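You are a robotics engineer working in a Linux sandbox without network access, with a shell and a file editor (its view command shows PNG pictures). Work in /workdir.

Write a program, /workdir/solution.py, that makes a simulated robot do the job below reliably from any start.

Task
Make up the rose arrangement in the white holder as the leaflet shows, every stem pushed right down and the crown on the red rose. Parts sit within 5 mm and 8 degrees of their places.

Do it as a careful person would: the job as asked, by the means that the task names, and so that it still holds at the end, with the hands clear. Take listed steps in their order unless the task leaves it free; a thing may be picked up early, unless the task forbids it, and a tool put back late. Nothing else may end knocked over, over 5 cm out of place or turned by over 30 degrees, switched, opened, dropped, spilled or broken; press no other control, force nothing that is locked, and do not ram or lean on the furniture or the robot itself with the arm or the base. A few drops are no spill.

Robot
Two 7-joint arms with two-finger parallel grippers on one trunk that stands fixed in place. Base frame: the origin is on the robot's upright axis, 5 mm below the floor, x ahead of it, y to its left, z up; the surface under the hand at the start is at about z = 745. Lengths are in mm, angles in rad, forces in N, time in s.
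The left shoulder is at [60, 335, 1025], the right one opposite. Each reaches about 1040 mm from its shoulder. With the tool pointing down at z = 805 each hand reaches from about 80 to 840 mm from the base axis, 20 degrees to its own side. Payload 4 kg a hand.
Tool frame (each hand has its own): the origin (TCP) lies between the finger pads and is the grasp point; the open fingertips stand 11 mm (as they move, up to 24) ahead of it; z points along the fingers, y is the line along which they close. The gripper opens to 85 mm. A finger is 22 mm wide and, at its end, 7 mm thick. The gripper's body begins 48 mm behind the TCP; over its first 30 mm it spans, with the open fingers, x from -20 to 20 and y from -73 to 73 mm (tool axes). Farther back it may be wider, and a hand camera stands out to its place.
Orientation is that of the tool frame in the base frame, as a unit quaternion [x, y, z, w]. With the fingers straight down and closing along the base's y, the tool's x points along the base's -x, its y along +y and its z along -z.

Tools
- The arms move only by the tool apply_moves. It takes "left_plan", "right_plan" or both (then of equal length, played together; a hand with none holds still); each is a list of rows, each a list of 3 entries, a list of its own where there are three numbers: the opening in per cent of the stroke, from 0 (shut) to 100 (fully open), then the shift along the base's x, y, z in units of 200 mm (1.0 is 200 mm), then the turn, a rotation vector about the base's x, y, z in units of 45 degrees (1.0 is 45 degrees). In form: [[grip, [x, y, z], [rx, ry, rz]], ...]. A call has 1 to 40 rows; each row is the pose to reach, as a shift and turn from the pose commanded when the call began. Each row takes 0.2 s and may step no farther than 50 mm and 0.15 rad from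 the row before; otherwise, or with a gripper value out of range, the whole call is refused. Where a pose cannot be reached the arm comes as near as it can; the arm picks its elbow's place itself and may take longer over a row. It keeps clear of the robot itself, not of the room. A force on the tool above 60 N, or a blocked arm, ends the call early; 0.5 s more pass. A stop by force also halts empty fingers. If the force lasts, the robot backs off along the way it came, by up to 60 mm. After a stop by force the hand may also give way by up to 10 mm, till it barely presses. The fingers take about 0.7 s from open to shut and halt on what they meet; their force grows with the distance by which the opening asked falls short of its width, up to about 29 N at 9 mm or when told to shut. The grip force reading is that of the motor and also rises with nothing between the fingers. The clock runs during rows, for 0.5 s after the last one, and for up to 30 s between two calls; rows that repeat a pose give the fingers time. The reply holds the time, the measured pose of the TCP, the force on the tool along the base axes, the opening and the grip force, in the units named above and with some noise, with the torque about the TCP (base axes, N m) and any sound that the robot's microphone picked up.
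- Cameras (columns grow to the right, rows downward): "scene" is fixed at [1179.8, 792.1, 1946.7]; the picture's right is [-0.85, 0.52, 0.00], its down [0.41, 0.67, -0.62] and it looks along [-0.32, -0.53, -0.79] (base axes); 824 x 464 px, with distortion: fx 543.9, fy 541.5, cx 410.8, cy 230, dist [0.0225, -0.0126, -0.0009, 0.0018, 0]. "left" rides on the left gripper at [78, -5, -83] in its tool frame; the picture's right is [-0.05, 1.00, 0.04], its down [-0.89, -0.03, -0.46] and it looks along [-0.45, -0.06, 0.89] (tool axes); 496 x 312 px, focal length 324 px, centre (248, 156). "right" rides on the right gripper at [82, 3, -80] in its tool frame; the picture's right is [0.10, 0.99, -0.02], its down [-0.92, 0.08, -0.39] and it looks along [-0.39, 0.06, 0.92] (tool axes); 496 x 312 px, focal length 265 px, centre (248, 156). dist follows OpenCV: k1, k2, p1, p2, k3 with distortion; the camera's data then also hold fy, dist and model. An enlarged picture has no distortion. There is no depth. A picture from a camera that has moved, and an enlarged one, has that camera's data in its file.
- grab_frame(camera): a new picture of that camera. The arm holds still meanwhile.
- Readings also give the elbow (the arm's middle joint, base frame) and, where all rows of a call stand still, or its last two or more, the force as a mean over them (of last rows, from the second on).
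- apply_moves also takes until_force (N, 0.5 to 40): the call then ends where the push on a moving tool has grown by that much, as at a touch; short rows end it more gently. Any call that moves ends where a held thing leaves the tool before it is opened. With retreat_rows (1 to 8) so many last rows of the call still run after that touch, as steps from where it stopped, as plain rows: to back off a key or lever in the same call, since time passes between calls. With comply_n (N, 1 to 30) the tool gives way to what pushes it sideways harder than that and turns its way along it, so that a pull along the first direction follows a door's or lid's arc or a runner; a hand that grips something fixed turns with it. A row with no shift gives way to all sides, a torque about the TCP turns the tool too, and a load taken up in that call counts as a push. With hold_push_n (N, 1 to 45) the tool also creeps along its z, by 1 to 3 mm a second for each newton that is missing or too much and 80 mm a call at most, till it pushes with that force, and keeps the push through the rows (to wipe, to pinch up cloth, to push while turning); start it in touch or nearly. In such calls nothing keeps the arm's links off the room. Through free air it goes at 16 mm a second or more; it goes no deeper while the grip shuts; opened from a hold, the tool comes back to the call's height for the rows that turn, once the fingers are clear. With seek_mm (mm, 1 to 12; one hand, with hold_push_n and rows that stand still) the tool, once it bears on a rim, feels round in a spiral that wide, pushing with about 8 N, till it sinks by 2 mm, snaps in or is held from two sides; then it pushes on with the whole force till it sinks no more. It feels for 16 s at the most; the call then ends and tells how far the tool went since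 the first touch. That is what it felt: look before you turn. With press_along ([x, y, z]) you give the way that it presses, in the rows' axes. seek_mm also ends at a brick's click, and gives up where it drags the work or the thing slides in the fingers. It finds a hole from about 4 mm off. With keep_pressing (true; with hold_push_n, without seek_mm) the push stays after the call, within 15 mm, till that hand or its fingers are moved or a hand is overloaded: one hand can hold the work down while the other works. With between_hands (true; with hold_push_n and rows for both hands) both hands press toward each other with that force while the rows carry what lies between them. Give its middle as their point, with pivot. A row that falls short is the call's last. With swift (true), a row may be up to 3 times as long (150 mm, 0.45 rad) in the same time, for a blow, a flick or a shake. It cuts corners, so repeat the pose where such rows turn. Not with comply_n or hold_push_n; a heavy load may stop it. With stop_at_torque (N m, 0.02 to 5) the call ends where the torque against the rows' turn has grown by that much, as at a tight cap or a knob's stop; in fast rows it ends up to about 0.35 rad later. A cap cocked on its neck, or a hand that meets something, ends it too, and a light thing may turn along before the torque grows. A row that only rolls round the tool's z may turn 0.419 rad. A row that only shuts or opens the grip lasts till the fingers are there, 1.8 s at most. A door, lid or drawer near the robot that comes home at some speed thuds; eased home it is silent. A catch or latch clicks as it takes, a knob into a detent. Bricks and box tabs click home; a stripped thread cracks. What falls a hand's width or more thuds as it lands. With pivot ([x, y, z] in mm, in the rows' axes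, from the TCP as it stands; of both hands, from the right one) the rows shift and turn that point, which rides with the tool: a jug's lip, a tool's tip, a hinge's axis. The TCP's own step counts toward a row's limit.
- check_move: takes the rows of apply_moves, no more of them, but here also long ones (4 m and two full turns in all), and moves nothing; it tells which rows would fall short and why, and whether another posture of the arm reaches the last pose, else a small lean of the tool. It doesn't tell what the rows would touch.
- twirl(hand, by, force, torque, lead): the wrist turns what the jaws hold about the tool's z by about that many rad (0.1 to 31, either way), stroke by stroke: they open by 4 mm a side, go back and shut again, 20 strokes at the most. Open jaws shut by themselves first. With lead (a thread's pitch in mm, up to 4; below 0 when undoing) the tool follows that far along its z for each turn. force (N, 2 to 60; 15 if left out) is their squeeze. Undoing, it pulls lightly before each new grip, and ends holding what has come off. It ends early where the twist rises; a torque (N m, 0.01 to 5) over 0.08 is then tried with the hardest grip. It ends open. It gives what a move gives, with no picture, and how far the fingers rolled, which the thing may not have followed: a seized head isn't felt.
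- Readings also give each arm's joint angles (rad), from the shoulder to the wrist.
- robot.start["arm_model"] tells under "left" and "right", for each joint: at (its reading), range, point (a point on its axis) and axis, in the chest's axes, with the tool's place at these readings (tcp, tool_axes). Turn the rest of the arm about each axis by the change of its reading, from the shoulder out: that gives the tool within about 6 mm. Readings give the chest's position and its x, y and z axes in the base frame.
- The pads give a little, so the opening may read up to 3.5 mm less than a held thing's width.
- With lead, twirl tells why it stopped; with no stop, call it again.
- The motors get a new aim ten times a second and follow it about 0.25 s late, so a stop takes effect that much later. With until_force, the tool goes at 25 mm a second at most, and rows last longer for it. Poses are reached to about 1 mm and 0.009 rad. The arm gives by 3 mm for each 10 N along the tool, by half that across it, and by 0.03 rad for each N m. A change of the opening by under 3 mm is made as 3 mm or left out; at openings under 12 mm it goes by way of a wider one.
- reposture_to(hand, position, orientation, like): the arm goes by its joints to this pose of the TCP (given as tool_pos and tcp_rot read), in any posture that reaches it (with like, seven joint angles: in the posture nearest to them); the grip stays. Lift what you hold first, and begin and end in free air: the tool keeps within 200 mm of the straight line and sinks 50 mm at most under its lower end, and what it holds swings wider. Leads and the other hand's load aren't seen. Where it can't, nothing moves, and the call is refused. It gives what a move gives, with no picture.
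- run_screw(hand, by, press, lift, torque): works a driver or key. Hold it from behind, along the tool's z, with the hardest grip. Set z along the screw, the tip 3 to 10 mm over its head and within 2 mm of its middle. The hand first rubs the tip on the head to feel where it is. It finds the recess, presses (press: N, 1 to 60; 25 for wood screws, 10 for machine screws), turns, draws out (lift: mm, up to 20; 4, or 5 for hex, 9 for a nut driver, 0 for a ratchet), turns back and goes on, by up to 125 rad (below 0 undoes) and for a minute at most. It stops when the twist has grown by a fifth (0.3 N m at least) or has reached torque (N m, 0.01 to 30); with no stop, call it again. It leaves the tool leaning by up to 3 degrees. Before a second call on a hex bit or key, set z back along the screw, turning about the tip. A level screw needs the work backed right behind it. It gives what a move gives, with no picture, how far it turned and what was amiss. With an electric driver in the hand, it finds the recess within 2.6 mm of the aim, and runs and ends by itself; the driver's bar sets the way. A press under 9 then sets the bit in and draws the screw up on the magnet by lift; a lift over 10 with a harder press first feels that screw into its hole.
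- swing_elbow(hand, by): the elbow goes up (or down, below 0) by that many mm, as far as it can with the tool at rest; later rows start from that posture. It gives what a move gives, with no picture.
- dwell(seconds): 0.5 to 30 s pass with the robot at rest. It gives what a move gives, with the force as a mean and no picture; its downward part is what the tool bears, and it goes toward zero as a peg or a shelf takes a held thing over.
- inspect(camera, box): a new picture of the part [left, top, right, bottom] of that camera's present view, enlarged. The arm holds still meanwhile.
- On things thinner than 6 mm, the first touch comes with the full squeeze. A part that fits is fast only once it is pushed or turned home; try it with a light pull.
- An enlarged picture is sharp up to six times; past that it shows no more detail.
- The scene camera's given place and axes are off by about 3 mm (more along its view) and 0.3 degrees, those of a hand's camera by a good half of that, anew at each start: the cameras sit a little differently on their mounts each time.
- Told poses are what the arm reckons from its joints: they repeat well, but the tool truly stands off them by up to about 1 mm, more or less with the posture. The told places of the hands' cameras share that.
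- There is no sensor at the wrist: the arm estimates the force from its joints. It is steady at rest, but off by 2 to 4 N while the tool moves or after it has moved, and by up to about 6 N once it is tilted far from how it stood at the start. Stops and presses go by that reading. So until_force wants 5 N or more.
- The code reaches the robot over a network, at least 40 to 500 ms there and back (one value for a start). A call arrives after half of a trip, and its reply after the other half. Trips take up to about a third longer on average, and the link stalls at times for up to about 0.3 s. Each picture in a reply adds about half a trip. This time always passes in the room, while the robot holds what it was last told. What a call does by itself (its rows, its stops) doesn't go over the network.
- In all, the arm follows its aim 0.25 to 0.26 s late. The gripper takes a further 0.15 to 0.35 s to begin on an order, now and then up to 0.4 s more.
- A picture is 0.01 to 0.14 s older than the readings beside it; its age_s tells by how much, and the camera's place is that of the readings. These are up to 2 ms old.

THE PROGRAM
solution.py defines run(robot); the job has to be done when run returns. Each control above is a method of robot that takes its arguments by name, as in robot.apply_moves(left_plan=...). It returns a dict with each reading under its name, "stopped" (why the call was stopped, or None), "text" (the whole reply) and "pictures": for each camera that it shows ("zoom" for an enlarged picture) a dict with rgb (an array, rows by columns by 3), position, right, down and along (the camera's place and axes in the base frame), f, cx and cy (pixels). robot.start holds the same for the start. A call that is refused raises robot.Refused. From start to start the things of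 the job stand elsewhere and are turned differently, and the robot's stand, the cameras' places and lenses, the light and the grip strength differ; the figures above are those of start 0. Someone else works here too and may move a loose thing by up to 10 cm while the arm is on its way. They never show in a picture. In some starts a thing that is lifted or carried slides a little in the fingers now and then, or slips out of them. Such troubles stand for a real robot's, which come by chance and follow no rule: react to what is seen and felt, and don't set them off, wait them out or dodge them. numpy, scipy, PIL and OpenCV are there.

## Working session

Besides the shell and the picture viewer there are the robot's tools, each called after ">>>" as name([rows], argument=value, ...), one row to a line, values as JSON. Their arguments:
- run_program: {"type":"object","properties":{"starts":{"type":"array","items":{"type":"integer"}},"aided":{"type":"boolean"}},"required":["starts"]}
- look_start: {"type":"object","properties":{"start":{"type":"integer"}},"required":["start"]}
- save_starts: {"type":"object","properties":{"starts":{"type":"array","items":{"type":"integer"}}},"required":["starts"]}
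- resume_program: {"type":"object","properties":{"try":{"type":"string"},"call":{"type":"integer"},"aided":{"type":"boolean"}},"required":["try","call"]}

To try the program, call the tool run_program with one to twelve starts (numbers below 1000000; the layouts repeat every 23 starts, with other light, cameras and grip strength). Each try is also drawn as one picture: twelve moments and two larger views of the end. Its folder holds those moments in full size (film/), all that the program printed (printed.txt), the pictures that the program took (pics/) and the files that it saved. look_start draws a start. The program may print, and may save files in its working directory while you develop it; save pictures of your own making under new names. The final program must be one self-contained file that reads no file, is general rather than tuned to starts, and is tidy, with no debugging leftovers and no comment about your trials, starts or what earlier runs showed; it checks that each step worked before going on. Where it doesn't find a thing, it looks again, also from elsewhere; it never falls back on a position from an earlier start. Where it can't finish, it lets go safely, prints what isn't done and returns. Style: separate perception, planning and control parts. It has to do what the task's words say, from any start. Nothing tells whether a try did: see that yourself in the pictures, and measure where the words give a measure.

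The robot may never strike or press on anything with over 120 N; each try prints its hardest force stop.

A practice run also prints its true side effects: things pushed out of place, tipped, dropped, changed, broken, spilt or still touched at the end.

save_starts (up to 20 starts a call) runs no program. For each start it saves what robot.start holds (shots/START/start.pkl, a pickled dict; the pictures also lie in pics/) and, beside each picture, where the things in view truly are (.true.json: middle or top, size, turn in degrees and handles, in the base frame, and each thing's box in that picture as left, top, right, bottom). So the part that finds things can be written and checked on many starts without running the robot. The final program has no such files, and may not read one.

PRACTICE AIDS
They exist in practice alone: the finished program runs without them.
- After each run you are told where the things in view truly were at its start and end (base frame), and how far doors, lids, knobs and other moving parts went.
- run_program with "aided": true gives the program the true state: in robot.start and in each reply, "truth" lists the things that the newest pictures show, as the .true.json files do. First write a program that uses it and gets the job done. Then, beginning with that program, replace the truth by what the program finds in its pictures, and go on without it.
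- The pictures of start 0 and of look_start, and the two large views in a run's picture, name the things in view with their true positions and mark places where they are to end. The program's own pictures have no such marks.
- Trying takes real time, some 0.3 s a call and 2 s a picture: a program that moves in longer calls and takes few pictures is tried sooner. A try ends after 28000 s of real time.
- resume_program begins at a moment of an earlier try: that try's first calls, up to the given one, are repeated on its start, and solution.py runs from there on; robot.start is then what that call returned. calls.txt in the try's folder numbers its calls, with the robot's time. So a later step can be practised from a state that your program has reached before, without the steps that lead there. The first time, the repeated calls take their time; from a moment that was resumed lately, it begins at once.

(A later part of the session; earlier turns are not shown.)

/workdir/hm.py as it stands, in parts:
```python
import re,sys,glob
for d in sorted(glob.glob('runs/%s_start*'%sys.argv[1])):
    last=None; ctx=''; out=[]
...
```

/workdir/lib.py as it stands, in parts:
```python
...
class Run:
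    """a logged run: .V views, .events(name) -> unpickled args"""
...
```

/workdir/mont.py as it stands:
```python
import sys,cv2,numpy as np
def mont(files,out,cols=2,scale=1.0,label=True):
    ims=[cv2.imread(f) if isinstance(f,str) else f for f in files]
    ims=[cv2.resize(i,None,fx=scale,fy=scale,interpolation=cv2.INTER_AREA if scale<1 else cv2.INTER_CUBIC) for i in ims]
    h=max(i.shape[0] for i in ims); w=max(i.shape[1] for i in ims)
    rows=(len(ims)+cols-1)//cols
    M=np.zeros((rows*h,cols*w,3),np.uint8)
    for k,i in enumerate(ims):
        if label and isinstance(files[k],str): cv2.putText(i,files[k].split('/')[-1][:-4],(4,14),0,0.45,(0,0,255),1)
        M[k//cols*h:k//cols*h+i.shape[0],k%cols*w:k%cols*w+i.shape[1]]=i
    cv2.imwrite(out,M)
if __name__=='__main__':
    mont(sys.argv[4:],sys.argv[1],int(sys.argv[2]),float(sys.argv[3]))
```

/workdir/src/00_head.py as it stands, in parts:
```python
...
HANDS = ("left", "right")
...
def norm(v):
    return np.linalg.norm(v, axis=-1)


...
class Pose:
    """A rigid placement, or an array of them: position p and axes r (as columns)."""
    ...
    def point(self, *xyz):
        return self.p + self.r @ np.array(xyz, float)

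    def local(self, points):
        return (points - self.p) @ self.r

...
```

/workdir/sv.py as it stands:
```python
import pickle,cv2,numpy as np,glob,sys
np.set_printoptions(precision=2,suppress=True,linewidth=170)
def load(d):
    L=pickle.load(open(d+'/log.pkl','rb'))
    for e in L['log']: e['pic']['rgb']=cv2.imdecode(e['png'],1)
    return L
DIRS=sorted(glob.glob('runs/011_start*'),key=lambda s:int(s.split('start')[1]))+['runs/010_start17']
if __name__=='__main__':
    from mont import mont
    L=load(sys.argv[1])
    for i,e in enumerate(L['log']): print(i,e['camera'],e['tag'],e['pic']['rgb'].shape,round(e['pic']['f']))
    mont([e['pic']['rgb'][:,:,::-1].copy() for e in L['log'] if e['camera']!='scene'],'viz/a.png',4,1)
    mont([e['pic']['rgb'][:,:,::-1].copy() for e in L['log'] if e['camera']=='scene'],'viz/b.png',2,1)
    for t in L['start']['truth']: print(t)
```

```bash
cd /workdir && cat src/60_arm.py; cat tr.py; cat l.sh; python3 tr.py 020_68 480 520 red crown | head -60
```

```text
# ---------------------------------------------------------------- Control: the arms and the cameras

class Trouble(Exception):
    """A step didn't go as planned."""


class NoWay(Trouble):
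    """An arm can't get to a pose; nothing has been touched."""


class Arm:
    """Moves one arm and keeps its latest readings."""

    ROW_TURN = 0.14

    def __init__(self, robot, hand, readings):
        self.robot, self.hand, self.readings = robot, hand, readings
        chest = Pose(readings["chest position"], np.array(readings["chest axes"]).T)
        self.kinematics, self.mounting = Kinematics(readings["arm_model"][hand], chest), Mounting()
        self.opening, self.load = min(self.width, 85.0), None

    def _read(self, name):
        return np.array(self.readings[f"{self.hand}_{name}"], float)

    pose = property(lambda self: Pose(self._read("tool_pos") + self.mounting.drift, Rotation.from_quat(self._read("tcp_rot")).as_matrix()))
    joints = property(lambda self: self._read("joint angles"))
    width = property(lambda self: float(self._read("width")))
    balls = property(lambda self: np.vstack([hand_balls(self.width)] + ([self.load.balls()] if self.load else [])))
    part = property(lambda self: self.pose @ self.load.hold.inverse())

    def _note(self, reply):
        """Takes in a reply; gives why the call was stopped, if it was."""
        self.readings.update({key: value for key, value in reply.items() if key != "pictures"})
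        if self.load and self.width < 0.8:
            name, self.load = self.load.kind.name, None
            raise Trouble(f"the {name} has slipped out of the {self.hand} hand")
        return reply["stopped"]

    def _rows(self, poses, step):
        """Rows that lead through the poses in steps that the robot takes."""
        start = last = self.pose
        rows = []
        for pose in poses:
            twist = turn_between(last.r, pose.r)
            count = max(1, int(np.ceil(max(norm(pose.p - last.p) / step, norm(twist) / self.ROW_TURN))))
            for t in np.arange(1, count + 1) / count:
                shift = last.p + t * (pose.p - last.p) - start.p
                swing = turn_between(start.r, turn(t * twist) @ last.r)
                rows.append([self.opening / 0.85, (shift / 200).tolist(), (swing / (np.pi / 4)).tolist()])
            last = pose
        return {f"{self.hand}_plan": rows}

    def _move(self, **order):
        try:
            return self._note(self.robot.apply_moves(**order))
        except self.robot.Refused as refusal:
            raise NoWay(f"the {self.hand} arm's move was refused: {refusal}") from None

    def _in_reach(self, rows):
        with suppress(self.robot.Refused):
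            return "fall short" not in self.robot.check_move(**rows)["text"]

    def grip(self, opening):
        self.opening = float(np.clip(opening, 0, 85))
        self.load = None if opening else self.load
        self._move(**self._rows([self.pose] * 3, 1))

    def let_go(self, opening):
        self.grip(opening)
        self.line(self.pose.shifted(-APPROACH * self.pose.z), 8)

    def push(self, goal, step, force):
        """Goes straight towards a pose till it meets that force, and doesn't stay pressing; gives how far short it is."""
        rows = self._rows([goal], max(step, norm(goal.p - self.pose.p) / 39))
        if not self._in_reach(rows):
            raise NoWay(f"a pose is out of the {self.hand} arm's reach")
        stopped = self._move(**rows, until_force=force)
        short = goal.p - self.pose.p
        if stopped and self.load:
            self.grip(0)
        elif not stopped and norm(short) > 2:
            self.line(self.pose.shifted(-0.85 * short), 2)
        return norm(short)

    def line(self, goal, step=20.0):
        """Goes straight through free air, as near to a pose as the arm can."""
        distance = norm(goal.p - self.pose.p)
        if distance > 0.3 or norm(turn_between(self.pose.r, goal.r)) > 0.006:
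            self.through([goal], max(step, distance / 39))

    def through(self, poses, step):
        self._unhindered(self._move(**self._rows(poses, step)))

    def _unhindered(self, stopped):
        if stopped:
            if self.load:
                self.grip(0)
            raise Trouble(f"the {self.hand} arm was stopped on its way: {stopped}")

    def _swing(self, posture, goal=None, halvings=2):
        """Goes by the joints to a posture; in halves, if the robot won't go in one."""
        pose = goal or self.kinematics.forward(posture)[0]
        try:
            self._unhindered(self._note(self.robot.reposture_to(
                hand=self.hand, position=(pose.p - self.mounting.drift).tolist(),
                orientation=Rotation.from_matrix(pose.r).as_quat().tolist(), like=posture.tolist())))
        except self.robot.Refused as refusal:
            if not halvings:
                raise NoWay(f"the {self.hand} arm can't change its posture: {refusal}") from None
            self._swing((self.joints + posture) / 2, None, halvings - 1)
            self._swing(posture, goal, halvings - 1)

    def travel(self, goal, posture, solids, floor):
        """Draws back into the open, goes round the solids and comes in to a pose, in about the given posture."""
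        router = Router(self.kinematics, self.balls, solids, floor)
        self.line(router.open_air(self.pose, self.joints)[0])
        over, posture = router.open_air(goal, posture)
        stops = router.route(self.joints, posture) if router.gaps(posture[None]) > 5 else None
        if stops is None:
            raise NoWay(f"there is no clear way for the {self.hand} arm")
        for stop in stops[:-1]:
            self._swing(stop)
        self._swing(posture, over)
        if norm(self.pose.p - over.p) > 6 or norm(turn_between(self.pose.r, over.r)) > 0.05:
            raise NoWay(f"the {self.hand} arm fell short on its way")
        if norm(goal.p - over.p) > 1 and self.push(goal, 5, 10) > 4:
            raise Trouble(f"the {self.hand} hand met something on its way")
"""tr.py RUN c0 c1: true state of seated things, whenever it changes"""
from lib import *
R=Run(sys.argv[1]); last=None
for c in R.L['calls']:
    if not int(sys.argv[2])<=c['c']<=int(sys.argv[3]) or not c['truth']: continue
    T=c['truth']; H=[t for t in T if 'holder' in t['name']]
    if not H: continue
    h=np.array(H[0]['centre']); s='h(%d,%d y%d) '%(*h[:2],H[0]['yaw'])
    for t in T:
        d=np.array(t['centre'])-h
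        if any(w in t['name'] for w in (sys.argv[4:] or ('red','butterfly','crown'))) and norm(d[:2])<90 and d[2]<150: s+='%s(%d,%d,%d t%d) '%(t['name'].replace('little ','')[:3],*d,t['tilt'])
    if s!=last: print(c['c'],'/'.join([x for x in c['by'] if x not in('through','_swing')][:3]),s)
    last=s
#!/bin/bash
# l.sh RUN_START c0 c1 : log lines between calls
f=runs/${1/_/_start}/log.txt
sed -E 's/^\[ *[0-9]+\| *[0-9]+\|c([0-9]+)\|(p[0-9]+)\] +/\1 \2 /' $f | awk -v a=$2 -v b=$3 '$1>=a && $1<=b' | uniq | tr -s ' ' | cut -c1-${4:-210}
480 close_up/_view_holder/track_holder h(553,169 y160) red(1,2,63 t4) 
494 line/_insert/seat h(553,169 y160) red(1,2,63 t4) cro(1,4,145 t0) 
495 line/_insert/seat h(553,169 y160) red(1,2,63 t4) cro(1,4,143 t0) 
496 _in_reach/push/_insert h(553,169 y160) red(1,2,63 t4) cro(1,4,144 t0) 
497 push/_insert/seat h(553,169 y160) red(2,1,63 t3) cro(2,2,128 t0) 
498 grip/push/_insert h(553,169 y160) red(1,2,63 t4) cro(1,3,129 t0) 
499 _release/_insert/seat h(553,169 y160) red(1,2,63 t4) cro(-2,-4,129 t0) 
501 push/_release/_insert h(553,169 y160) red(1,2,63 t4) cro(-2,-5,128 t0) 
502 grip/push/_release h(553,169 y160) red(1,2,63 t4) cro(-3,-4,128 t0) 
503 grip/let_go/_release h(553,169 y160) red(0,2,63 t4) cro(-10,-28,95 t75) 
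```

```bash
cd /workdir && ./l.sh 020_68 470 506 260 | head -70; cat exp/rec.py | head -120
```

```text
471 p113 again cro(394,182,757 t0|81/81) 0.92 moved [0.8 0.3 0. ] ERR [0.3 0.5 0. ] tilt 0.0/0
475 p113 shut 34.8
481 p115 holder True [553.2 168.5 845.4] 39.7 ([553.0, 169.0], 160.0)
481 p115 CHECK red rose 0 True red^(555,172,892 t3|81/61) None flaws -0.2 4.8 3.1 ERR [ 0.4 0.3 -0.5] tilt 3.1/4 | seat ERR [-0.8 -2.5 -0.4] tilt 0.0/4
481 p115 seat ('crown', 0.4)
486 p117 held 2 True tip moved [ 1. -0.8 -7.6] swung 2.6 ERR [-0.2 -0.8 -0.1] tilt 2.7/2
486 p117 seat ('crown', 0.4)
493 p119 holder True [553.2 168.5 845.4] 39.7 ([553.0, 169.0], 160.0)
497 p119 stop stopped in row 10 (left hand): the force on the tool changed by as much as was asked; the commanded pose now lies on the row's line, as far along as the tool got
498 p119 shut 34.4
498 p119 push left 4.1 F [ 1. -1.2 3.4] w 34.4
501 p119 stop stopped in row 8 (left hand): the force on the tool changed by as much as was asked; the commanded pose now lies on the row's line, as far along as the tool got
502 p119 shut 34.4
502 p119 push left 4.1 F [-0.4 -1.1 1.3] w 34.4

# ======== development logging only
import pickle, time, sys, traceback
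np.set_printoptions(precision=1,suppress=True,linewidth=200)
LOG=[]; CALLS=[]; EV=[]; T0=time.time(); G={}
def say(*a): print('[%4d|%4d|c%d|p%d]'%(time.time()-T0,G.get('time',0),G.get('calls',0),len(LOG)),*a,file=open('log.txt','a'))
def _record(self,picture,camera,enlarged=False,_old=Cameras._view):
    rd=self.arms['left'].readings; f=sys._getframe(); names=[]
    while f: names.append(f.f_code.co_name); f=f.f_back
    names=[n for n in names if n not in ('_record','whole','close_up','_close_up','<listcomp>','<dictcomp>','w')]
    LOG.append(dict(pic={k:v for k,v in picture.items() if k!='rgb'},png=cv2.imencode('.jpg',np.ascontiguousarray(picture['rgb']),[cv2.IMWRITE_JPEG_QUALITY,100,cv2.IMWRITE_JPEG_SAMPLING_FACTOR,cv2.IMWRITE_JPEG_SAMPLING_FACTOR_444])[1],camera=camera,enlarged=enlarged,tag=names[0],
       truth=G.get('truth'),rd={k:v for k,v in rd.items() if k.startswith(('left_','right_','time'))}))
    v=_old(self,picture,camera,enlarged); v.index=len(LOG)-1; G['mountings']=self.mountings; return v
Cameras._view=_record
class _P(pickle.Pickler):
    def persistent_id(self,o):
        if isinstance(o,View): return ('view',o.index)
        if isinstance(o,type) and o.__name__ in globals() and globals()[o.__name__] is o and o.__module__==Pose.__module__: return ('class',o.__name__)
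def snap(o):
    import io; b=io.BytesIO(); _P(b).dump(o); return b.getvalue()
def event(name,*a): EV.append((name,len(LOG),G.get('calls',0),snap(a)))
def vs_truth(kind,pose):
    c=pose.point(0,0,kind.length/2); C=[t for t in G.get('truth') or [] if kind.name.split()[0] in t['name']]
    if not C: return ''
    t=min(C,key=lambda t:norm(t['centre']-c))
    return 'ERR %s tilt %.1f/%d'%(c-t['centre'],np.degrees(angle_between(pose.z,UP)),t['tilt'])+(' yaw %.0f'%np.degrees(wrap(bearing(pose.x)-np.radians(t['yaw']),np.pi)) if kind.name=='butterfly' else '')
def hook(owner,name,after=None,before=None):
    old=owner[name] if isinstance(owner,dict) else getattr(owner,name)
    def w(*a,**k):
        if before: before(*a,**k)
        r=old(*a,**k)
        if after: after(r,*a,**k)
        return r
    if isinstance(owner,dict): owner[name]=w
    else: setattr(owner,name,w)
def lean(h): return np.degrees(np.arctan2(-h.r[2,0],-h.r[2,2]))
def tdesc(t): return '%s%s(%d,%d,%d t%d|%d/%d)'%(t.kind.name[:3],'^' if t.stands else '',*t.middle,np.degrees(angle_between(t.pose.z,UP)),t.best*100,t.second*100)
for _n in ('take_stock','track_holder','check_place','review'):
    if hasattr(Scene,_n): hook(Scene,_n,before=lambda *a,_n=_n,**k:event(_n,*a))
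for _n in ('find_held','find_again'): hook(globals(),_n,before=lambda *a,_n=_n:event(_n,*a))
for _n in ('pick','seat','lay_down','poke','shove'): hook(Planner,_n,before=lambda *a,_n=_n,**k:event(_n,*a))
hook(Scene,'take_stock',lambda r,s,v:say('stock',bool(r),len(v),' '.join(tdesc(t) for t in s.fixtures[:2]+s.loose)))
hook(Scene,'track_holder',lambda r,s,v:say('  holder',r,s.holder.top,'%.1f'%np.degrees(s.holder.yaw),*[(t['centre'][:2],t['yaw']) for t in G.get('truth') or [] if 'holder' in t['name']]))
if hasattr(Scene,'check_place'): hook(Scene,'check_place',lambda r,s,v,k,p:say('CHECK',k.name,p,r,*((tdesc(s.seated[p]),str(s.flaw(p))+' flaws %.1f %.1f %.1f'%(s.offset(p,k.middle)[2],norm(s.offset(p,k.middle)[:2]),s.turned(p)),vs_truth(k,s.seated[p].pose),'| seat',vs_truth(k,s.seat(p))) if r else (vs_truth(k,s.seat(p)),))))
hook(globals(),'find_again',lambda r,t,v:say('  again',tdesc(r[0]),'%.2f'%r[1],'moved',r[0].middle-t.middle,vs_truth(t.kind,r[0].pose)))
hook(globals(),'measure_stem',lambda r,*a:G.update(doubt='%.1f/%.1f'%(r[1],np.degrees(r[2]))))
hook(globals(),'find_held',lambda r,v,k,p,e:say('  held',len(v),r[1],G.pop('doubt',''),'tip moved',p.local(r[0].p)-p.local(e.p),'swung %.1f'%np.degrees(angle_between(r[0].z,e.z)),vs_truth(k,r[0])))
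hook(globals(),'calibrate',lambda r,h,s,m:say('calib',len(s),h.top,'%.1f %.3f'%(np.degrees(h.yaw),h.scale),'max %.2f'%max(norm(x.errors(h).mean(axis=0)) for x in s)))
hook(Planner,'pick',lambda r,*a,**k:say('PICK',r and '%s %s cost %.1f lean %d w%d direct %s'%(r.hand,tdesc(r.thing),r.cost,lean(r.thing.pose.inverse()@r.tool),r.grip.opening,r.direct)))
hook(Planner,'shove',lambda r,*a,**k:say('SHOVE',r and '%s %s cost %.1f %s'%(r.hand,tdesc(r.thing),r.cost,r.rise)))
hook(Planner,'poke',lambda r,*a,**k:say('PRESS' if len(a[-1])>2 else 'NUDGE',r and r.tool.p))
hook(Planner,'seat',lambda r,*a:say('  seat',r and (r.place,r.short)))
hook(Planner,'lay_down',lambda r,*a:say('  LAY',r and r.tool.p))
hook(Arm,'push',lambda r,a,g,s,f:(r>1.5 or s<4) and say('  push left %.1f'%r,'F',a._read('ft_force'),'w',a.width))
hook(Arm,'grip',lambda r,a,o:o==0 and say('  shut',a.width))
hook(Trouble,'__init__',lambda r,t,*a:say('  !',type(t).__name__,*a))
def _travel(s,goal,posture,solids,floor,_old=Arm.travel):
    try: _old(s,goal,posture,solids,floor)
    except Trouble: event('travel',Router(s.kinematics,s.balls,solids,floor),s.pose,s.joints,goal,posture); raise
Arm.travel=_travel
class _Robot:
    def __init__(s,r): s.r=r; s.start=r.start; s.Refused=r.Refused; G['truth']=r.start.get('truth')
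    def __getattr__(s,n):
        def call(**k):
            G['calls']=G.get('calls',0)+1
            try: r=getattr(s.r,n)(**k)
            except s.Refused as e: say('  REFUSED',n,str(e)[:200]); raise
            G.update({x:r[x] for x in ('time','truth') if x in r}); f=sys._getframe(); names=[]
            while f: names.append(f.f_code.co_name); f=f.f_back
            CALLS.append(dict(c=G['calls'],n=n,by=[x for x in names[1:9] if x not in('w','_move')],truth=r.get('truth'),pics=list(r.get('pictures') or []),rd={k:v for k,v in r.items() if k.startswith(('left_','right_','time'))}))
            snd=[(x,r[x]) for x in r if 'sound' in x or 'heard' in x]
            if n=='check_move' and 'fall short' in r['text']: say('  cm',' '.join(r['text'].split())[:330])
            if snd or r['stopped'] and 'until_force' not in k: say('  STOP',r['stopped'],snd)
            elif r['stopped'] and r['stopped'][:25] not in G.setdefault('seen',set()): G['seen'].add(r['stopped'][:25]); say('  stop',r['stopped'])
            return r
        return call
def run(robot,_run=run):
    import builtins; globals()['print']=lambda *a,**k:builtins.print(*a,**k) if k or not a[0].startswith('Setback') else say(*a)
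    try: _run(_Robot(robot))
    except Exception: say(traceback.format_exc()); print('CRASH')
    finally:
        try:
            if G.get('truth'): G['truth']=robot.grab_frame(camera='scene')['truth']
        except Exception: pass
        say('END'); pickle.dump(dict(start={k:v for k,v in robot.start.items() if k!='pictures'},end=G.get('truth'),log=LOG,calls=CALLS,events=EV,mountings=snap(G.get('mountings'))),open('log.pkl','wb'))
```

```bash
cd /workdir && for s in 64 65 66; do echo == $s; grep -n "seat ('crown'" runs/020_start$s/log.txt | head -1 | cut -c1-60; done; cat > t.py <<'EOF'
from lib import *
for name in sys.argv[1:]:
    R=Run(name); last=None
    print('==',name)
    for c in R.L['calls']:
        T=c['truth']
        if not T: continue
        H=[t for t in T if 'holder' in t['name']]; C=[t for t in T if 'crown' in t['name']]; Rd=[t for t in T if 'red' in t['name']]
        if not (H and C and Rd): continue
        h=np.array(H[0]['centre']); d=np.array(C[0]['centre'])-h
        if norm(d[:2])>40 or d[2]>140: continue
        s='red %s t%s cro %s t%s'%(np.round(np.array(Rd[0]['centre'])-h,1),Rd[0]['tilt'],np.round(d,1),C[0]['tilt'])
        if s!=last: print(c['c'],'/'.join([x for x in c['by'] if x not in('through','_swing')][:2]),s)
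        last=s
    print(C[0],Rd[0])
EOF
python3 t.py 020_64 020_65 020_66 020_68 | cut -c1-400 | head -120
```

```text
== 64
174:[1221|1325|c636|p147]   seat ('crown', 0.4)
== 65
235:[1436|1534|c843|p203]   seat ('crown', 0.4)
== 66
230:[1329|1466|c727|p181]   seat ('crown', 0.4)
== 020_64
648 push/_insert red [ 1.  1. 67.] t0 cro [  0.   2. 124.] t1
649 _release/_insert red [ 1.  1. 67.] t0 cro [ -1.   2. 127.] t1
651 push/_release red [ 1.  1. 67.] t0 cro [  0.   1. 124.] t1
652 grip/let_go red [-2.  1. 67.] t3 cro [ -5.   2. 124.] t3
667 grip/_grasp red [-2.  1. 67.] t3 cro [ -6.   2. 124.] t3
683 push/_insert red [-2.  1. 67.] t3 cro [ -5.   4. 125.] t2
684 _release/_insert red [-2.  0. 67.] t3 cro [ -5.   2. 126.] t3
686 push/_release red [-2.  1. 67.] t3 cro [ -4.   3. 126.] t3
687 grip/let_go red [-2.  1. 67.] t3 cro [ -5.   4. 124.] t3
719 push/_insert red [-2.  1. 67.] t3 cro [ -6.   3. 125.] t1
720 _release/_insert red [ 1.  0. 67.] t0 cro [  2.   0. 127.] t2
722 push/_release red [ 1.  0. 67.] t0 cro [  1.   0. 124.] t1
723 grip/let_go red [ 1.  0. 67.] t0 cro [  1.   0. 124.] t0
{'name': 'little crown', 'centre': [676.0, -97.0, 919.0], 'size': [38.0, 38.0, 22.0], 'yaw': -159.0, 'tilt': 0, 'foot_top_z': [908.0, 930.0]} {'name': 'red stem rose', 'centre': [676.0, -97.0, 862.0], 'size': [47.0, 47.0, 120.0], 'yaw': 55.0, 'tilt': 0, 'foot_top_z': [802.0, 922.0]}
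== 020_65
865 push/_insert red [-2.  0. 67.] t3 cro [ -7.   0. 126.] t0
866 _release/_insert red [-2.  0. 67.] t3 cro [ -5.   0. 129.] t0
868 push/_release red [-2.  0. 67.] t3 cro [ -6.   0. 125.] t0
869 grip/let_go red [-2.  0. 67.] t3 cro [ -6.   0. 123.] t3
885 grip/_grasp red [-2.  0. 67.] t3 cro [ -7.   1. 123.] t3
947 push/_insert red [-3.  0. 67.] t4 cro [ -7.   3. 133.] t1
948 grip/push red [-3.  0. 67.] t4 cro [ -7.   4. 133.] t1
969 push/_insert red [-3.  0. 67.] t4 cro [ -7.   3. 124.] t2
970 _release/_insert red [ 1.  0. 67.] t0 cro [  1.   0. 125.] t1
971 _in_reach/push red [ 1.  0. 67.] t0 cro [  1.   0. 126.] t1
972 push/_release red [ 1.  0. 67.] t0 cro [  2.   0. 125.] t2
973 grip/let_go red [ 1.  0. 67.] t0 cro [  1.   1. 123.] t0
{'name': 'little crown', 'centre': [657.0, 95.0, 913.0], 'size': [38.0, 38.0, 22.0], 'yaw': -94.0, 'tilt': 0, 'foot_top_z': [902.0, 924.0]} {'name': 'red stem rose', 'centre': [657.0, 94.0, 857.0], 'size': [46.0, 46.0, 118.0], 'yaw': -77.0, 'tilt': 0, 'foot_top_z': [797.0, 916.0]}
== 020_66
739 push/_insert red [ 2. -1. 65.] t4 cro [  7.  -4. 122.] t2
740 _release/_insert red [-1. -1. 65.] t1 cro [  0.  -1. 123.] t1
741 _in_reach/push red [-1. -1. 65.] t1 cro [ -1.  -1. 123.] t1
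742 push/_release red [-1. -1. 65.] t1 cro [ -1.  -1. 121.] t2
743 grip/let_go red [-2.  0. 65.] t0 cro [ -1.   0. 121.] t0
{'name': 'little crown', 'centre': [649.0, 92.0, 903.0], 'size': [37.0, 37.0, 21.0], 'yaw': 1.0, 'tilt': 0, 'foot_top_z': [892.0, 913.0]} {'name': 'red stem rose', 'centre': [648.0, 92.0, 847.0], 'size': [46.0, 46.0, 116.0], 'yaw': 79.0, 'tilt': 0, 'foot_top_z': [789.0, 906.0]}
== 020_68
497 push/_insert red [ 2.  1. 63.] t3 cro [  2.   2. 128.] t0
498 grip/push red [ 1.  2. 63.] t4 cro [  1.   3. 129.] t0
499 _release/_insert red [ 1.  2. 63.] t4 cro [ -2.  -4. 129.] t0
501 push/_release red [ 1.  2. 63.] t4 cro [ -2.  -5. 128.] t0
502 grip/push red [ 1.  2. 63.] t4 cro [ -3.  -4. 128.] t0
503 grip/let_go red [ 0.  2. 63.] t4 cro [-10. -28.  95.] t75
{'name': 'little crown', 'centre': [543.0, 141.0, 892.0], 'size': [36.0, 36.0, 20.0], 'yaw': 157.0, 'tilt': 75, 'foot_top_z': [868.0, 917.0]} {'name': 'red stem rose', 'centre': [553.0, 171.0, 860.0], 'size': [44.0, 44.0, 112.0], 'yaw': 158.0, 'tilt': 4, 'foot_top_z': [802.0, 917.0]}
```

```bash
cd /workdir && cat > ih.py <<'EOF'
"""ih.py RUN c0 c1 name: true centre of the nearest such thing in the tool frame"""
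from lib import *
R=Run(sys.argv[1])
for c in R.L['calls']:
    if not int(sys.argv[2])<=c['c']<=int(sys.argv[3]) or not c['truth']: continue
    C=[t for t in c['truth'] if sys.argv[4] in t['name']]
    if not C: continue
    best=min(((norm(np.array(t['centre'])-c['rd'][h+'_tool_pos']),h,i) for i,t in enumerate(C) for h in HANDS if h+'_tool_pos' in c['rd']),default=None)
    if not best: continue
    _,h,i=best; t=C[i]
    P=Pose(c['rd'][h+'_tool_pos'],Rotation.from_quat(c['rd'][h+'_tcp_rot']).as_matrix())
    print(c['c'],'/'.join([x for x in c['by'] if x not in('through','_swing')][:2]),h,'tool',np.round(P.p,1),'z',np.round(P.z,2),'local',np.round(P.local(np.array(t['centre'])),1),'t',t['tilt'],'w',c['rd'][h+'_width'],'F',c['rd'][h+'_ft_force'])
EOF
python3 ih.py 020_68 470 504 crown | cut -c1-200
```

```text
470 push/travel left tool [384.8 172.5 835.4] z [ 0.12  0.13 -0.98] local [ 0.7  0.1 78.5] t 0 w 52.0 F [-0.5, -1.3, 1.3]
472 line/_reach_for left tool [386.8 174.9 817.5] z [ 0.12  0.13 -0.98] local [ 0.6 -0.2 60.3] t 0 w 52.0 F [0.6, -1.3, 1.6]
474 push/_reach_for left tool [392.8 179.5 776.5] z [ 0.12  0.12 -0.99] local [ 0.6  1.  18.7] t 0 w 52.0 F [0.9, -1.1, 1.7]
475 grip/_grasp left tool [392.8 180.2 776.3] z [ 0.12  0.12 -0.99] local [ 1.   0.5 18.4] t 0 w 34.8 F [1.0, -0.7, 0.9]
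476 line/take left tool [393.4 179.9 836.7] z [ 0.12  0.12 -0.99] local [ 0.4  0.5 17.9] t 0 w 34.8 F [-0.4, -1.1, 0.1]
477 line/travel left tool [375.9 187.8 867.3] z [ 0.12  0.12 -0.99] local [ 1.5  0.2 18.3] t 0 w 34.8 F [-1.0, 0.2, 0.4]
478 travel/_travel left tool [343.5 274.5 958.5] z [-0.1  -0.06 -0.99] local [ 1.2 -0.1 13.5] t 9 w 34.4 F [0.5, -1.0, -0.2]
479 travel/_travel left tool [ 523.4  214.6 1050.7] z [ 0.27 -0.35 -0.9 ] local [ 0.8 -0.5 14.2] t 33 w 34.4 F [1.4, -1.2, -1.0]
482 travel/_travel left tool [568.2 253.9 975.9] z [ 0.07  0.16 -0.99] local [-0.4  0.1 11.1] t 2 w 34.4 F [0.6, 0.4, 0.9]
484 push/travel left tool [568.2 255.3 963.8] z [ 0.06  0.16 -0.99] local [-0.  -0.1 11. ] t 2 w 34.4 F [-0.5, -0.9, 2.0]
487 line/travel left tool [568.  254.6 976.3] z [ 0.07  0.16 -0.99] local [ 0.4  0.6 10.4] t 2 w 34.4 F [1.2, -0.7, 1.7]
488 travel/_travel left tool [624.4 220.9 998.9] z [ 0.23  0.16 -0.96] local [0.6 0.8 6.9] t 6 w 34.4 F [0.4, -0.6, 0.3]
489 travel/_travel left tool [554.1 171.3 966.3] z [ 0.12  0.18 -0.98] local [ 0.8 -0.1  2.2] t 0 w 34.4 F [0.5, -0.4, 0.9]
491 push/travel left tool [554.3 173.  954.6] z [ 0.13  0.18 -0.98] local [0.7 0.2 2.5] t 0 w 34.4 F [0.2, 0.1, 1.3]
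494 line/_insert left tool [554.6 173.1 944.1] z [ 0.11  0.17 -0.98] local [0.8 0.4 2. ] t 0 w 34.4 F [-0.2, -0.6, 1.3]
495 line/_insert left tool [555.  173.  942.6] z [ 0.12  0.18 -0.98] local [1.1 0.8 2.4] t 0 w 34.4 F [-0.8, -0.8, 0.6]
497 push/_insert left tool [555.7 171.5 927.7] z [ 0.13  0.18 -0.98] local [1.4 0.3 2.5] t 0 w 34.4 F [0.2, -1.3, 3.6]
498 grip/push left tool [555.  172.8 928.2] z [ 0.12  0.18 -0.98] local [1.7 0.4 1.9] t 0 w 34.4 F [1.0, -1.2, 3.4]
499 _release/_insert left tool [551.6 165.3 928.8] z [ 0.12  0.18 -0.98] local [1.2 0.3 2.6] t 0 w 34.4 F [-0.7, 0.0, 0.4]
501 push/_release left tool [551.9 164.8 927.9] z [ 0.12  0.18 -0.98] local [1.8 0.3 2.6] t 0 w 34.4 F [0.2, -0.7, 1.5]
502 grip/push left tool [550.9 164.9 927.9] z [ 0.12  0.18 -0.98] local [1.  0.8 2.7] t 0 w 34.4 F [-0.4, -1.1, 1.3]
503 grip/let_go left tool [550.9 165.7 927.9] z [ 0.12  0.19 -0.97] local [32.2 -7.7 29.5] t 75 w 42.0 F [-1.7, 0.0, 0.8]
504 line/let_go left tool [544.  154.2 986. ] z [ 0.12  0.18 -0.98] local [32.  -7.  89.1] t 75 w 42.0 F [0.7, -0.6, 0.5]
```

```bash
cd /workdir && cat > creep.py <<'EOF'
"""creep.py RUN...: movement of held things in the tool frame over each hold"""
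from lib import *
import glob
for d in sorted(sum([glob.glob('runs/%s_start*'%r) for r in sys.argv[1:]],[])):
    name=d.split('/')[1].replace('_start','_')
    try: R=Run(name)
    except Exception as e: print(name,e); continue
    if 'calls' not in R.L: continue
    hold=None; out=[]
    for c in R.L['calls']:
        if not c['truth']: continue
        by=c['by']
        P={h:Pose(c['rd'][h+'_tool_pos'],Rotation.from_quat(c['rd'][h+'_tcp_rot']).as_matrix()) for h in HANDS if h+'_tool_pos' in c['rd']}
        if not P: continue
        if by[:2]==['grip','_grasp']:
            C=[t for t in c['truth'] if any(w in t['name'] for w in('rose','crown','butterfly'))]
            _,h,i=min((norm(np.array(t['centre'])-P[h].point(0,0,25)),h,i) for i,t in enumerate(C) for h in P)
            if _<70: hold=dict(h=h,n=C[i]['name'],L=[P[h].local(np.array(C[i]['centre']))],c=c['c'],t=c['rd']['time'],w=c['rd'][h+'_width'])
        elif hold and 'let_go' in by:
            L=np.array(hold['L']); out.append('%s c%d %ds w%.1f %s'%(hold['n'].replace('little ','')[:3],hold['c'],c['rd']['time']-hold['t'],hold['w'],np.round(L[-1]-L[0]).astype(int))); hold=None
        elif hold:
            C=[P[hold['h']].local(np.array(t['centre'])) for t in c['truth'] if t['name']==hold['n']]
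            if C:
                k=min(C,key=lambda x:norm(x-hold['L'][-1]))
                if norm(k-hold['L'][-1])<25: hold['L'].append(k)
    print(name,' | '.join(o for o in out if o.startswith('cro') or np.abs(np.array(o.split('[')[1][:-1].split(),float)).max()>2))
EOF
python3 creep.py 018 019 020 | cut -c1-900; grep -h "slid\|slip" runs/020_start68/printed.txt | head
```

```text
018_55 cre c104 21s w45.0 [0 0 4] | but c491 17s w5.3 [ 2 -1  4] | but c521 17s w5.3 [1 1 5] | but c648 3s w5.3 [-4  1  1] | cro c680 18s w36.9 [ 0  0 -1] | cro c733 26s w36.3 [ 0  0 -1] | cro c784 25s w36.0 [0 0 1] | cro c835 20s w36.0 [-1  0 -3] | cro c890 13s w36.0 [-1  0 -1] | cro c939 26s w36.0 [ 0  0 -1] | cro c990 31s w37.2 [ 0  0 -1] | cro c1021 6s w37.2 [ 0  1 -1]
018_56 but c450 23s w5.1 [-3 -1  2] | but c481 38s w5.1 [-3  1  2] | but c516 26s w5.1 [-3 -1  2] | cro c549 36s w37.6 [ 0 -1  0]
019_61 but c499 23s w5.3 [-3 -3  2] | cro c563 18s w36.9 [0 0 0]
019_64 but c386 32s w5.1 [-3 -2  1] | but c551 21s w5.1 [ 0 -3  0] | but c650 39s w5.1 [4 2 0] | but c743 23s w5.1 [ 4 -1  1] | but c766 22s w5.1 [-4  0  1] | but c876 22s w5.1 [-2 -3  1] | cro c972 28s w37.1 [ 0  0 -1]
020_64 but c502 50s w5.1 [-1 -3  0] | but c547 27s w5.1 [-3 -2  2] | cro c630 36s w37.1 [0 0 0] | cro c667 27s w37.1 [0 0 0] | cro c703 34s w37.1 [ 0 -1  0]
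020_65 but c399 36s w5.1 [ 3 -2 -1] | but c434 24s w5.1 [ 7 -3  5] | but c470 32s w5.1 [ 4 -3  3] | but c502 23s w5.1 [-3  0  2] | but c547 24s w5.1 [ 7  4 13] | but c582 22s w5.1 [ 9 -1 25] | but c672 21s w5.1 [ 0 -3  0] | but c721 32s w5.1 [1 0 6] | but c754 21s w5.1 [-3  2  2] | cro c837 59s w37.5 [ 0  1 -1] | cro c885 21s w37.5 [1 1 0] | cro c929 61s w37.5 [ 1  2 -1]
020_66 but c548 23s w5.1 [-1 -3  0] | but c643 22s w5.1 [-2  3  0] | cro c722 30s w36.4 [ 0 -1  1]
020_68 but c406 23s w4.8 [6 0 1] | cro c475 39s w34.8 [  0   0 -16]
```

```bash
cd /workdir && cat src/12_fit.py src/18_find.py
```

```text
# ---------------------------------------------------------------- Perception: fitting shapes to pictures

def soft(contrast, half):
    """A contrast squeezed to between -1 and 1; what lies outside the picture counts for nothing."""
    return np.nan_to_num(contrast / (np.abs(contrast) + half))


def climb(score, pose, shift, swing, pivot=0.0, rounds=14):
    """The pose of highest score near a given one. Shift and swing spread the search along and about the base axes."""
    random = np.random.default_rng(0)
    spread = np.diag(np.r_[np.broadcast_to(shift, 3), np.broadcast_to(swing, 3)] ** 2.0)
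    mean, anchor = np.zeros(6), pose.point(0, 0, pivot)

    def moved(steps):
        axes = turn(steps[..., 3:]) @ pose.r
        return Pose(anchor + steps[..., :3] - pivot * axes[..., 2], axes)

    for _ in range(rounds):
        steps = random.multivariate_normal(np.zeros(6), spread, 120, check_valid="ignore")
        steps[0] = 0
        best = steps[np.argsort(-score(moved(mean + steps)))[:14]]
        weights = np.log(15 / np.arange(1, 15))
        mean = mean + weights @ best / weights.sum()
        spread = 0.25 * spread + 0.6 * (best.T * weights) @ best / weights.sum()
    return moved(mean)


def support(match, views, poses):
    """How well each picture bears out each pose, (view, pose); a picture in which the thing is hidden says nothing."""
    return np.array([np.maximum(match(view, poses), 0) for view in views]).reshape(len(views), len(poses.p))


def facing(view, poses, height):
    """The poses turned about their z till their x points to the camera, and the cosine of z to the line of sight."""
    sight = unit(view.pose.p - poses.point(0, 0, height))
    return Pose(poses.p, axes_from(poses.z, sight + 1e-6)), dot(sight, poses.z)


def outline(view, poses, section, count=16):
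    """Points round the outline of a convex solid of revolution as a camera sees it, and their outward normals."""
    poses, cosine = facing(view, poses, section[:, 1].mean())
    sine, angles = np.sqrt(1 - np.minimum(cosine ** 2, 1))[:, None], circle(count) + np.pi / count
    normals = np.stack(np.broadcast_arrays(-cosine[:, None] * np.cos(angles), np.sin(angles), sine * np.cos(angles)), axis=-1)
    level = normals * [1, 1, 0]
    corner = section[np.argmax(np.stack([norm(level), normals[..., 2]], axis=-1) @ section.T, axis=-1)]
    return poses.place(corner[..., :1] * unit(level) + corner[..., 1:] * UP), normals @ np.swapaxes(poses.r, -1, -2)


def upright(places, yaws=(0.0,)):
    """Poses that stand at each of the places with each of the turns."""
    return Pose(np.repeat(places, len(yaws), axis=0), np.tile(turn(np.outer(yaws, UP)), (len(places), 1, 1)))


def thinned(points, cell):
    """One of the points in each cell of a grid."""
    return points[np.unique(np.floor(points / cell), axis=0, return_index=True)[1]]


def grid_around(middle, radius, step):
    offsets = np.mgrid[-radius:radius + 1:step, -radius:radius + 1:step, 0:1].reshape(3, -1).T
    return middle + offsets[norm(offsets) <= radius]


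# ---------------------------------------------------------------- Perception: finding things

def fit(kind, views, seeds, shift, swing, match=None, pivot=0.0, tries=1, penalty=lambda poses: 0):
    """The thing near one of the seed poses that the pictures bear out best."""
    match = match or kind.match

    def score(poses):
        return support(match, views, poses).sum(axis=0) - penalty(poses)

    seeds = joined([seeds])
    found = joined([climb(score, seeds[k], shift, swing, pivot) for k in np.argsort(-score(seeds))[:tries]])
    best = found[np.argmax(score(found))]
    return Thing(kind, best, views, support(match, views, best[None])[:, 0])


def fit_pearls(views, kind, rough):
    """The crown near a rough pose, measured by its eight pearls."""
    layers = {view: kind.pearliness(view, rough.p) for view in views}

    def match(view, poses):
        return np.nan_to_num(view.sample(poses.place(kind.pearl_ring[::6]), layers[view])).mean(axis=1)

    tilts = turn(grid_around(np.zeros(3), 14, 7) / 100)
    shifts = upright(np.vstack([grid_around(height * UP, 5, 1.25) for height in range(-4, 5, 2)]), circle(80)[:10])
    seeds = (rough @ Pose(kind.length * (UP - tilt[:, 2]), tilt) @ shifts for tilt in tilts)
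    seeds = joined([some[cheapest(-support(match, views, some).sum(axis=0), 1)] for some in seeds])
    return fit(kind, views, seeds, 0.7, 0.04, match, kind.length, 4, lambda poses: 0.003 * norm(poses.p - rough.p))


def patches(views, tone, level, height, smallest, largest):
    """Middles of the patches of a tone that have a fitting area (mm2), taken to be at a height."""
    places = []
    for view in views:
        for pixels in blobs(view.tones[..., tone] > level):
            if len(pixels) > 8:
                place = view.at_height(pixels.mean(axis=0), height)
                if smallest < len(pixels) / view.project(place)[1] ** 2 < largest:
                    places.append(place)
    return np.reshape(places, (-1, 3))


def find_leaflet(views, kind, near):
    seeds = []
    right, up = kind.PRINTS[0][:2]
    for height in range(225, 320, 15):
        places = patches(views, GREEN, 0.15, kind.table + up * height, 900, 9000)
        prints = upright(thinned(places[norm(places - near) < 650], 8), circle(48))
        seeds.append(prints @ Pose(-height * kind.on_face(right, up), np.eye(3)))
    if len(joined(seeds).p):
        leaflet = fit(kind, views, joined(seeds), 10, [0, 0, 0.06], tries=3)
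        return leaflet if leaflet.best > 0.4 else None


def find_block(views, kind, near, radius):
    places = grid_around(near, radius, 12)
    square = grid_around(2 * kind.half[2] * UP, 90, 30)
    wooden = np.max([np.mean(view.sample(places[:, None] + square)[..., WARM] > 0.25, axis=1) for view in views], axis=0)
    if wooden.max() >= 0.5:
        seeds = upright(places[wooden >= 0.5][:1500], circle(36)[:18])
        rough = fit(kind, views, seeds, [8, 8, 0], [0, 0, 0.08], partial(kind.match, width=12)).pose
        block = fit(kind, views, upright(rough.p[None], bearing(rough.x) + circle(2)), [3, 3, 0], [0, 0, 0.03], tries=2)
        return block if block.best > 0.4 else None


def find_frill(views, kind, near, radius):
    """The frill standing level, with its foot at the height of near."""
    rough = fit(kind, views, upright(grid_around(near, radius, 8)), [4, 4, 0], 0, partial(kind.match, width=14))
    frill = fit(kind, views, rough.pose, [2, 2, 0], 0)
    return frill if frill.best > 0.3 else None


def find_crown(views, kind, near, radius, solids):
    places = patches(views, WARM, 0.3, near[2] + kind.middle, 80, 1500)
    places = places[(norm(places - near) < radius) & (distance_to(solids, places) > 10)]
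    if len(places):
        seeds = upright((thinned(places, 6)[:, None] + grid_around(-kind.middle * UP, 12, 3)).reshape(-1, 3))
        crown = fit(kind, views, seeds, [2, 2, 0], 0)
        return crown if crown.best > 0.45 and crown.second > 0.3 else None


def stem_points(views, tone, near, radius, height, solids):
    """Points in the room that two or more pictures show on something thin of that tone."""
    scales = [view.f / norm(view.pose.p - near) for view in views]
    layers = [cv2.morphologyEx(view.tones[..., tone], cv2.MORPH_TOPHAT, disc(14 * scale)) for view, scale in zip(views, scales)]
    found = [np.zeros((0, 3))]
    for view, layer, scale in zip(views, layers, scales):
        crest = (layer > 0.09) & (layer > 0.85 * cv2.dilate(layer, disc(5)))
        pixels = thinned(np.argwhere(crest)[:, ::-1], 5 * scale)
        pixels = pixels[norm(view.at_height(pixels, near[2]) - near) < radius]
        if len(pixels):
            points = np.stack([view.at_height(pixels, near[2] + z) for z in np.arange(1, height, 2.0)], axis=1)
            votes = sum(soft(second.sample(points, thin), 0.1) * (angle_between(second.pose.p - points, view.pose.p - points) > 0.2)
                        for second, thin in zip(views, layers))
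            enough = np.maximum(0.45, 0.7 * votes.max(axis=1, keepdims=True))
            found.append(points[(votes > enough) & (votes >= ndimage.maximum_filter1d(votes, 11))])
    points = thinned(np.vstack(found), 3)
    return points[distance_to(solids, points) > 0]


def stem_seeds(views, tone, points):
    """Poses of stems that begin at one of the points and run through another; the best of those that are alike."""
    spans = norm(points[:, None] - points)
    first, second = np.nonzero((spans > 9) & (spans < 50))
    lines = thinned(np.hstack([points[first], 20 * unit(points[second] - points[first])]), 3)
    lines = lines[::len(lines) // 12000 + 1]
    seeds = Pose(lines[:, :3] - lines[:, 3:] / 8, axes_from(lines[:, 3:], np.cross(UP, lines[:, 3:]) + 1e-6))
    if not len(lines):
        return seeds
    order = np.argsort(-support(lambda view, poses: sum(stem_match(view, poses, tone, 30)), views, seeds).sum(axis=0))
    return seeds[order[np.sort(np.unique(np.floor(lines[order] / 6), axis=0, return_index=True)[1])[:2500]]]


def find_loose(views, kinds, count, near, radius, solids):
    """Up to count stemmed parts of the kinds that lie about in any attitude; near is on the table."""
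    def unsteady(kind, poses):
        ends = poses.place([(0, 0, 3), (0, 0, kind.middle)])
        room = np.minimum(distance_to(solids + solids_of(found), ends), ends[..., 2] - near[2])
        sunk = np.maximum(0, [0, kind.thickness / 3] - room).sum(axis=1)
        return 0.1 * (sunk + np.maximum(0, room[:, 1] - kind.radius - 6))

    tone, found = kinds[0].tone, []
    views = [view.copy() for view in views]
    seeds = stem_seeds(views, tone, stem_points(views, tone, near, radius, 150, solids))
    while len(seeds.p) and len(found) < count:
        thing = max((fit(kind, views, seeds, 2.5, 0.1, pivot=kind.stem / 2, tries=2, penalty=partial(unsteady, kind)) for kind in kinds),
                    key=lambda thing: thing.clarity - unsteady(thing.kind, thing.pose[None])[0])
        if thing.best < 0.4:
            break
        if thing.best > 0.5 and thing.second > 0.3 and thing.pose.z[2] < 0.9:
            found.append(thing)
            thing.views = [view.copy() for view in thing.views]
        for view in views:
            view.erase(tone, np.linspace(thing.pose.p, thing.middle, 30), 4.5)
            view.erase(tone, thing.pose.point(0, 0, thing.kind.stem + 15)[None], thing.kind.radius)
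        seeds = seeds[distance_to(thing.solids(), seeds.p) > 4]
    return found


def fit_standing(views, kind, pose, loosely=False):
    """A part whose tip is at the bottom of a hole, and how it leans and is turned there. Loosely, it may be stuck higher up."""
    def strain(poses):
        height = np.maximum(0, poses.p[:, 2] - pose.p[2]) * loosely
        aside = poses.p - pose.p - np.outer(height, UP)
        lean = np.maximum(0, angle_between(poses.z, UP) - 0.08 - 0.004 * height)
        return 10 * lean + 0.05 * norm(aside) ** 2 + 0.008 * height + 0.3 * np.minimum(angle_between(poses.x, pose.x), 0.7)

    leans = grid_around(np.zeros(3), 72, 18) / 1000
    ways = upright(np.outer(range(0, 1 + 30 * loosely, 6), UP), np.radians(range(-90, 90, 10) if isinstance(kind, Butterfly) else [0]))
    seeds = pose @ ways[:, None] @ Pose(0 * leans, turn(leans))
    thing = fit(kind, views, seeds, 0.5 + loosely * UP, [0.015, 0.015, 0.08], kind.head_match, tries=2, penalty=strain)
    thing.stands = True
    return thing


def find_standing(views, block, roses, butterfly):
    """The roses and butterflies that stand in the block's holes."""
    found = []
    for number, tip in enumerate(block.pose.place(block.kind.bottoms)):
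        kinds, enough = (roses, 1.15) if number < len(Block.ROSE_HOLES) else ([butterfly], 0.45)
        thing = max((fit_standing(views, kind, Pose(tip, block.pose.r)) for kind in kinds), key=lambda thing: thing.clarity)
        if thing.clarity > enough:
            found.append(thing)
    return found


def find_again(thing, views):
    """A part as new pictures show it together with the earlier ones, and how clearly the new ones do."""
    kind, every = thing.kind, thing.views[-4:] + 2 * views
    match = kind.head_match if thing.stands and kind.stem else kind.match
    if thing.stands and kind.stem:
        found = fit_standing(every, kind, Pose(thing.pose.p, axes_from(UP, thing.pose.x)))
    elif kind.stem or thing.pose.z[2] < 0.999:
        found = fit(kind, every, thing.pose, 1.5, 0.04, pivot=kind.middle)
    else:
        found = fit(kind, every, thing.pose, [2, 2, 0], 0)
    if isinstance(kind, Crown):
        return found, fit_pearls(views, kind, found.pose).best
    return found, support(match, views, found.pose[None]).max()


# ---------------------------------------------------------------- Perception: measuring a part in the hand

def covered(profiles, step):
    """How far each profile keeps its first value before it falls to its last, and by how much it falls."""
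    high, low = profiles[..., :4].mean(axis=-1, keepdims=True), profiles[..., -5:].mean(axis=-1, keepdims=True)
    shares = np.clip((profiles - low) / np.maximum(high - low, 1e-3), 0, 1)
    return step * shares.sum(axis=-1), np.nan_to_num(high - low)[..., 0]


def trace_stem(view, kind, pose):
    """Points that a picture shows on the middle line of a stem, and in the middle of its round end if that is clear."""
    turned = facing(view, pose, 0)[0]
    line = pose.place(np.outer(np.arange(5, kind.stem - 2, 2.0), UP))
    offsets = np.arange(0.125, 6.5, 0.25)[:, None] * np.array([1, -1])[:, None, None] * turned.y
    sides, contrast = covered(view.sample(line[:, None, None] + offsets)[..., kind.tone], 0.25)
    clear = (contrast.min(axis=1) > 0.08) & (np.abs(sides.sum(axis=1) - 2 * STEM_RADIUS) < 1.6)
    line = (line + (sides[:, :1] - sides[:, 1:]) / 2 * turned.y)[clear]
    if clear.sum() < 4:
        return line[:0], line[:0]
    outward = -unit(across(pose.z, unit(view.pose.p - pose.p)))
    start = pose.point(0, 0, STEM_RADIUS) - 1.5 * outward
    run, contrast = covered(view.sample(start + np.arange(0.125, 8.5, 0.25)[None, :, None] * outward)[..., kind.tone], 0.25)
    end = start + (run[:, None] - sides[clear].mean()) * outward
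    return line, end[(contrast > 0.08) & clear[:4].any()]


def measure_stem(views, kind, rough, slid):
    """The pose of a held stem from pictures by its own hand, the scene camera and the other hand, with the doubt of tip and lean."""
    traces = [trace_stem(view, kind, rough) for view in views]
    camera_errors = np.c_[[0.35, 0.9] + [0.5] * (len(views) - 2)]

    def posed(values):
        return rough @ Pose(values[:3], turn(np.r_[values[3:5], 0]))

    def misfit(values):
        pose = posed(values)
        parts = [values[:5] / [8, 8, 8, 0.2, 0.2], values[5:], slid(pose) / [4, 0.9, 4]]
        for view, (line, end), offset in zip(views, traces, values[5:].reshape(-1, 3) * camera_errors):
            eye = view.pose.p
            parts.append(dot(line + offset - pose.p, unit(np.cross(pose.z, line - eye))) / 0.3)
            parts.append(dot(end + offset - pose.point(0, 0, STEM_RADIUS), unit(across(pose.z, unit(end - eye)))) / 0.4)
        return np.concatenate(parts)

    result = least_squares(misfit, np.zeros(5 + 3 * len(views)), loss="soft_l1", f_scale=2)
    doubt = np.sqrt(np.diag(np.linalg.pinv(result.jac.T @ result.jac))) * max(1, np.abs(result.x[5:]).max() / 2)
    return posed(result.x), norm(doubt[:3] * [1, 1, 0.4]), doubt[3:5].max()


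def find_held(views, kind, pads, expected):
    """The pose of a part that may have swung and slid between the pads, and whether the pictures make it sure."""
    swings = turn(np.radians([(x, y, 0) for x in (-6, 0, 6) for y in range(-60, 61, 4)]))
    slides = np.array([(x, 0, z) for x in range(-8, 9, 4) for z in range(-4, 9, 4)])
    motions = Pose(np.repeat(slides, len(swings), axis=0), np.tile(swings, (len(slides), 1, 1)))

    def slid(poses):
        return pads.local(poses.point(*expected.local(pads.p)))

    def strayed(poses):
        return slid(poses) ** 2 @ [0.001, 0.01, 0.001] + 0.3 * norm(turn_between(expected.r, poses.r))

    rough = fit(kind, views, pads @ motions @ pads.inverse() @ expected, 1.5, 0.04, pivot=kind.middle, tries=2, penalty=strayed)
    if isinstance(kind, Crown):
        crown = max((fit_pearls(views, kind, pose) for pose in (expected, rough.pose)), key=lambda crown: crown.clarity)
        return crown.pose, crown.best > 0.4
    if not kind.stem:
        return rough.pose, rough.second > 0.3
    pose = measure_stem(views, kind, rough.pose, slid)[0]
    pose, tip_doubt, lean_doubt = measure_stem(views, kind, pose, slid)
    return pose, tip_doubt < 1.8 and lean_doubt < 0.02
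```

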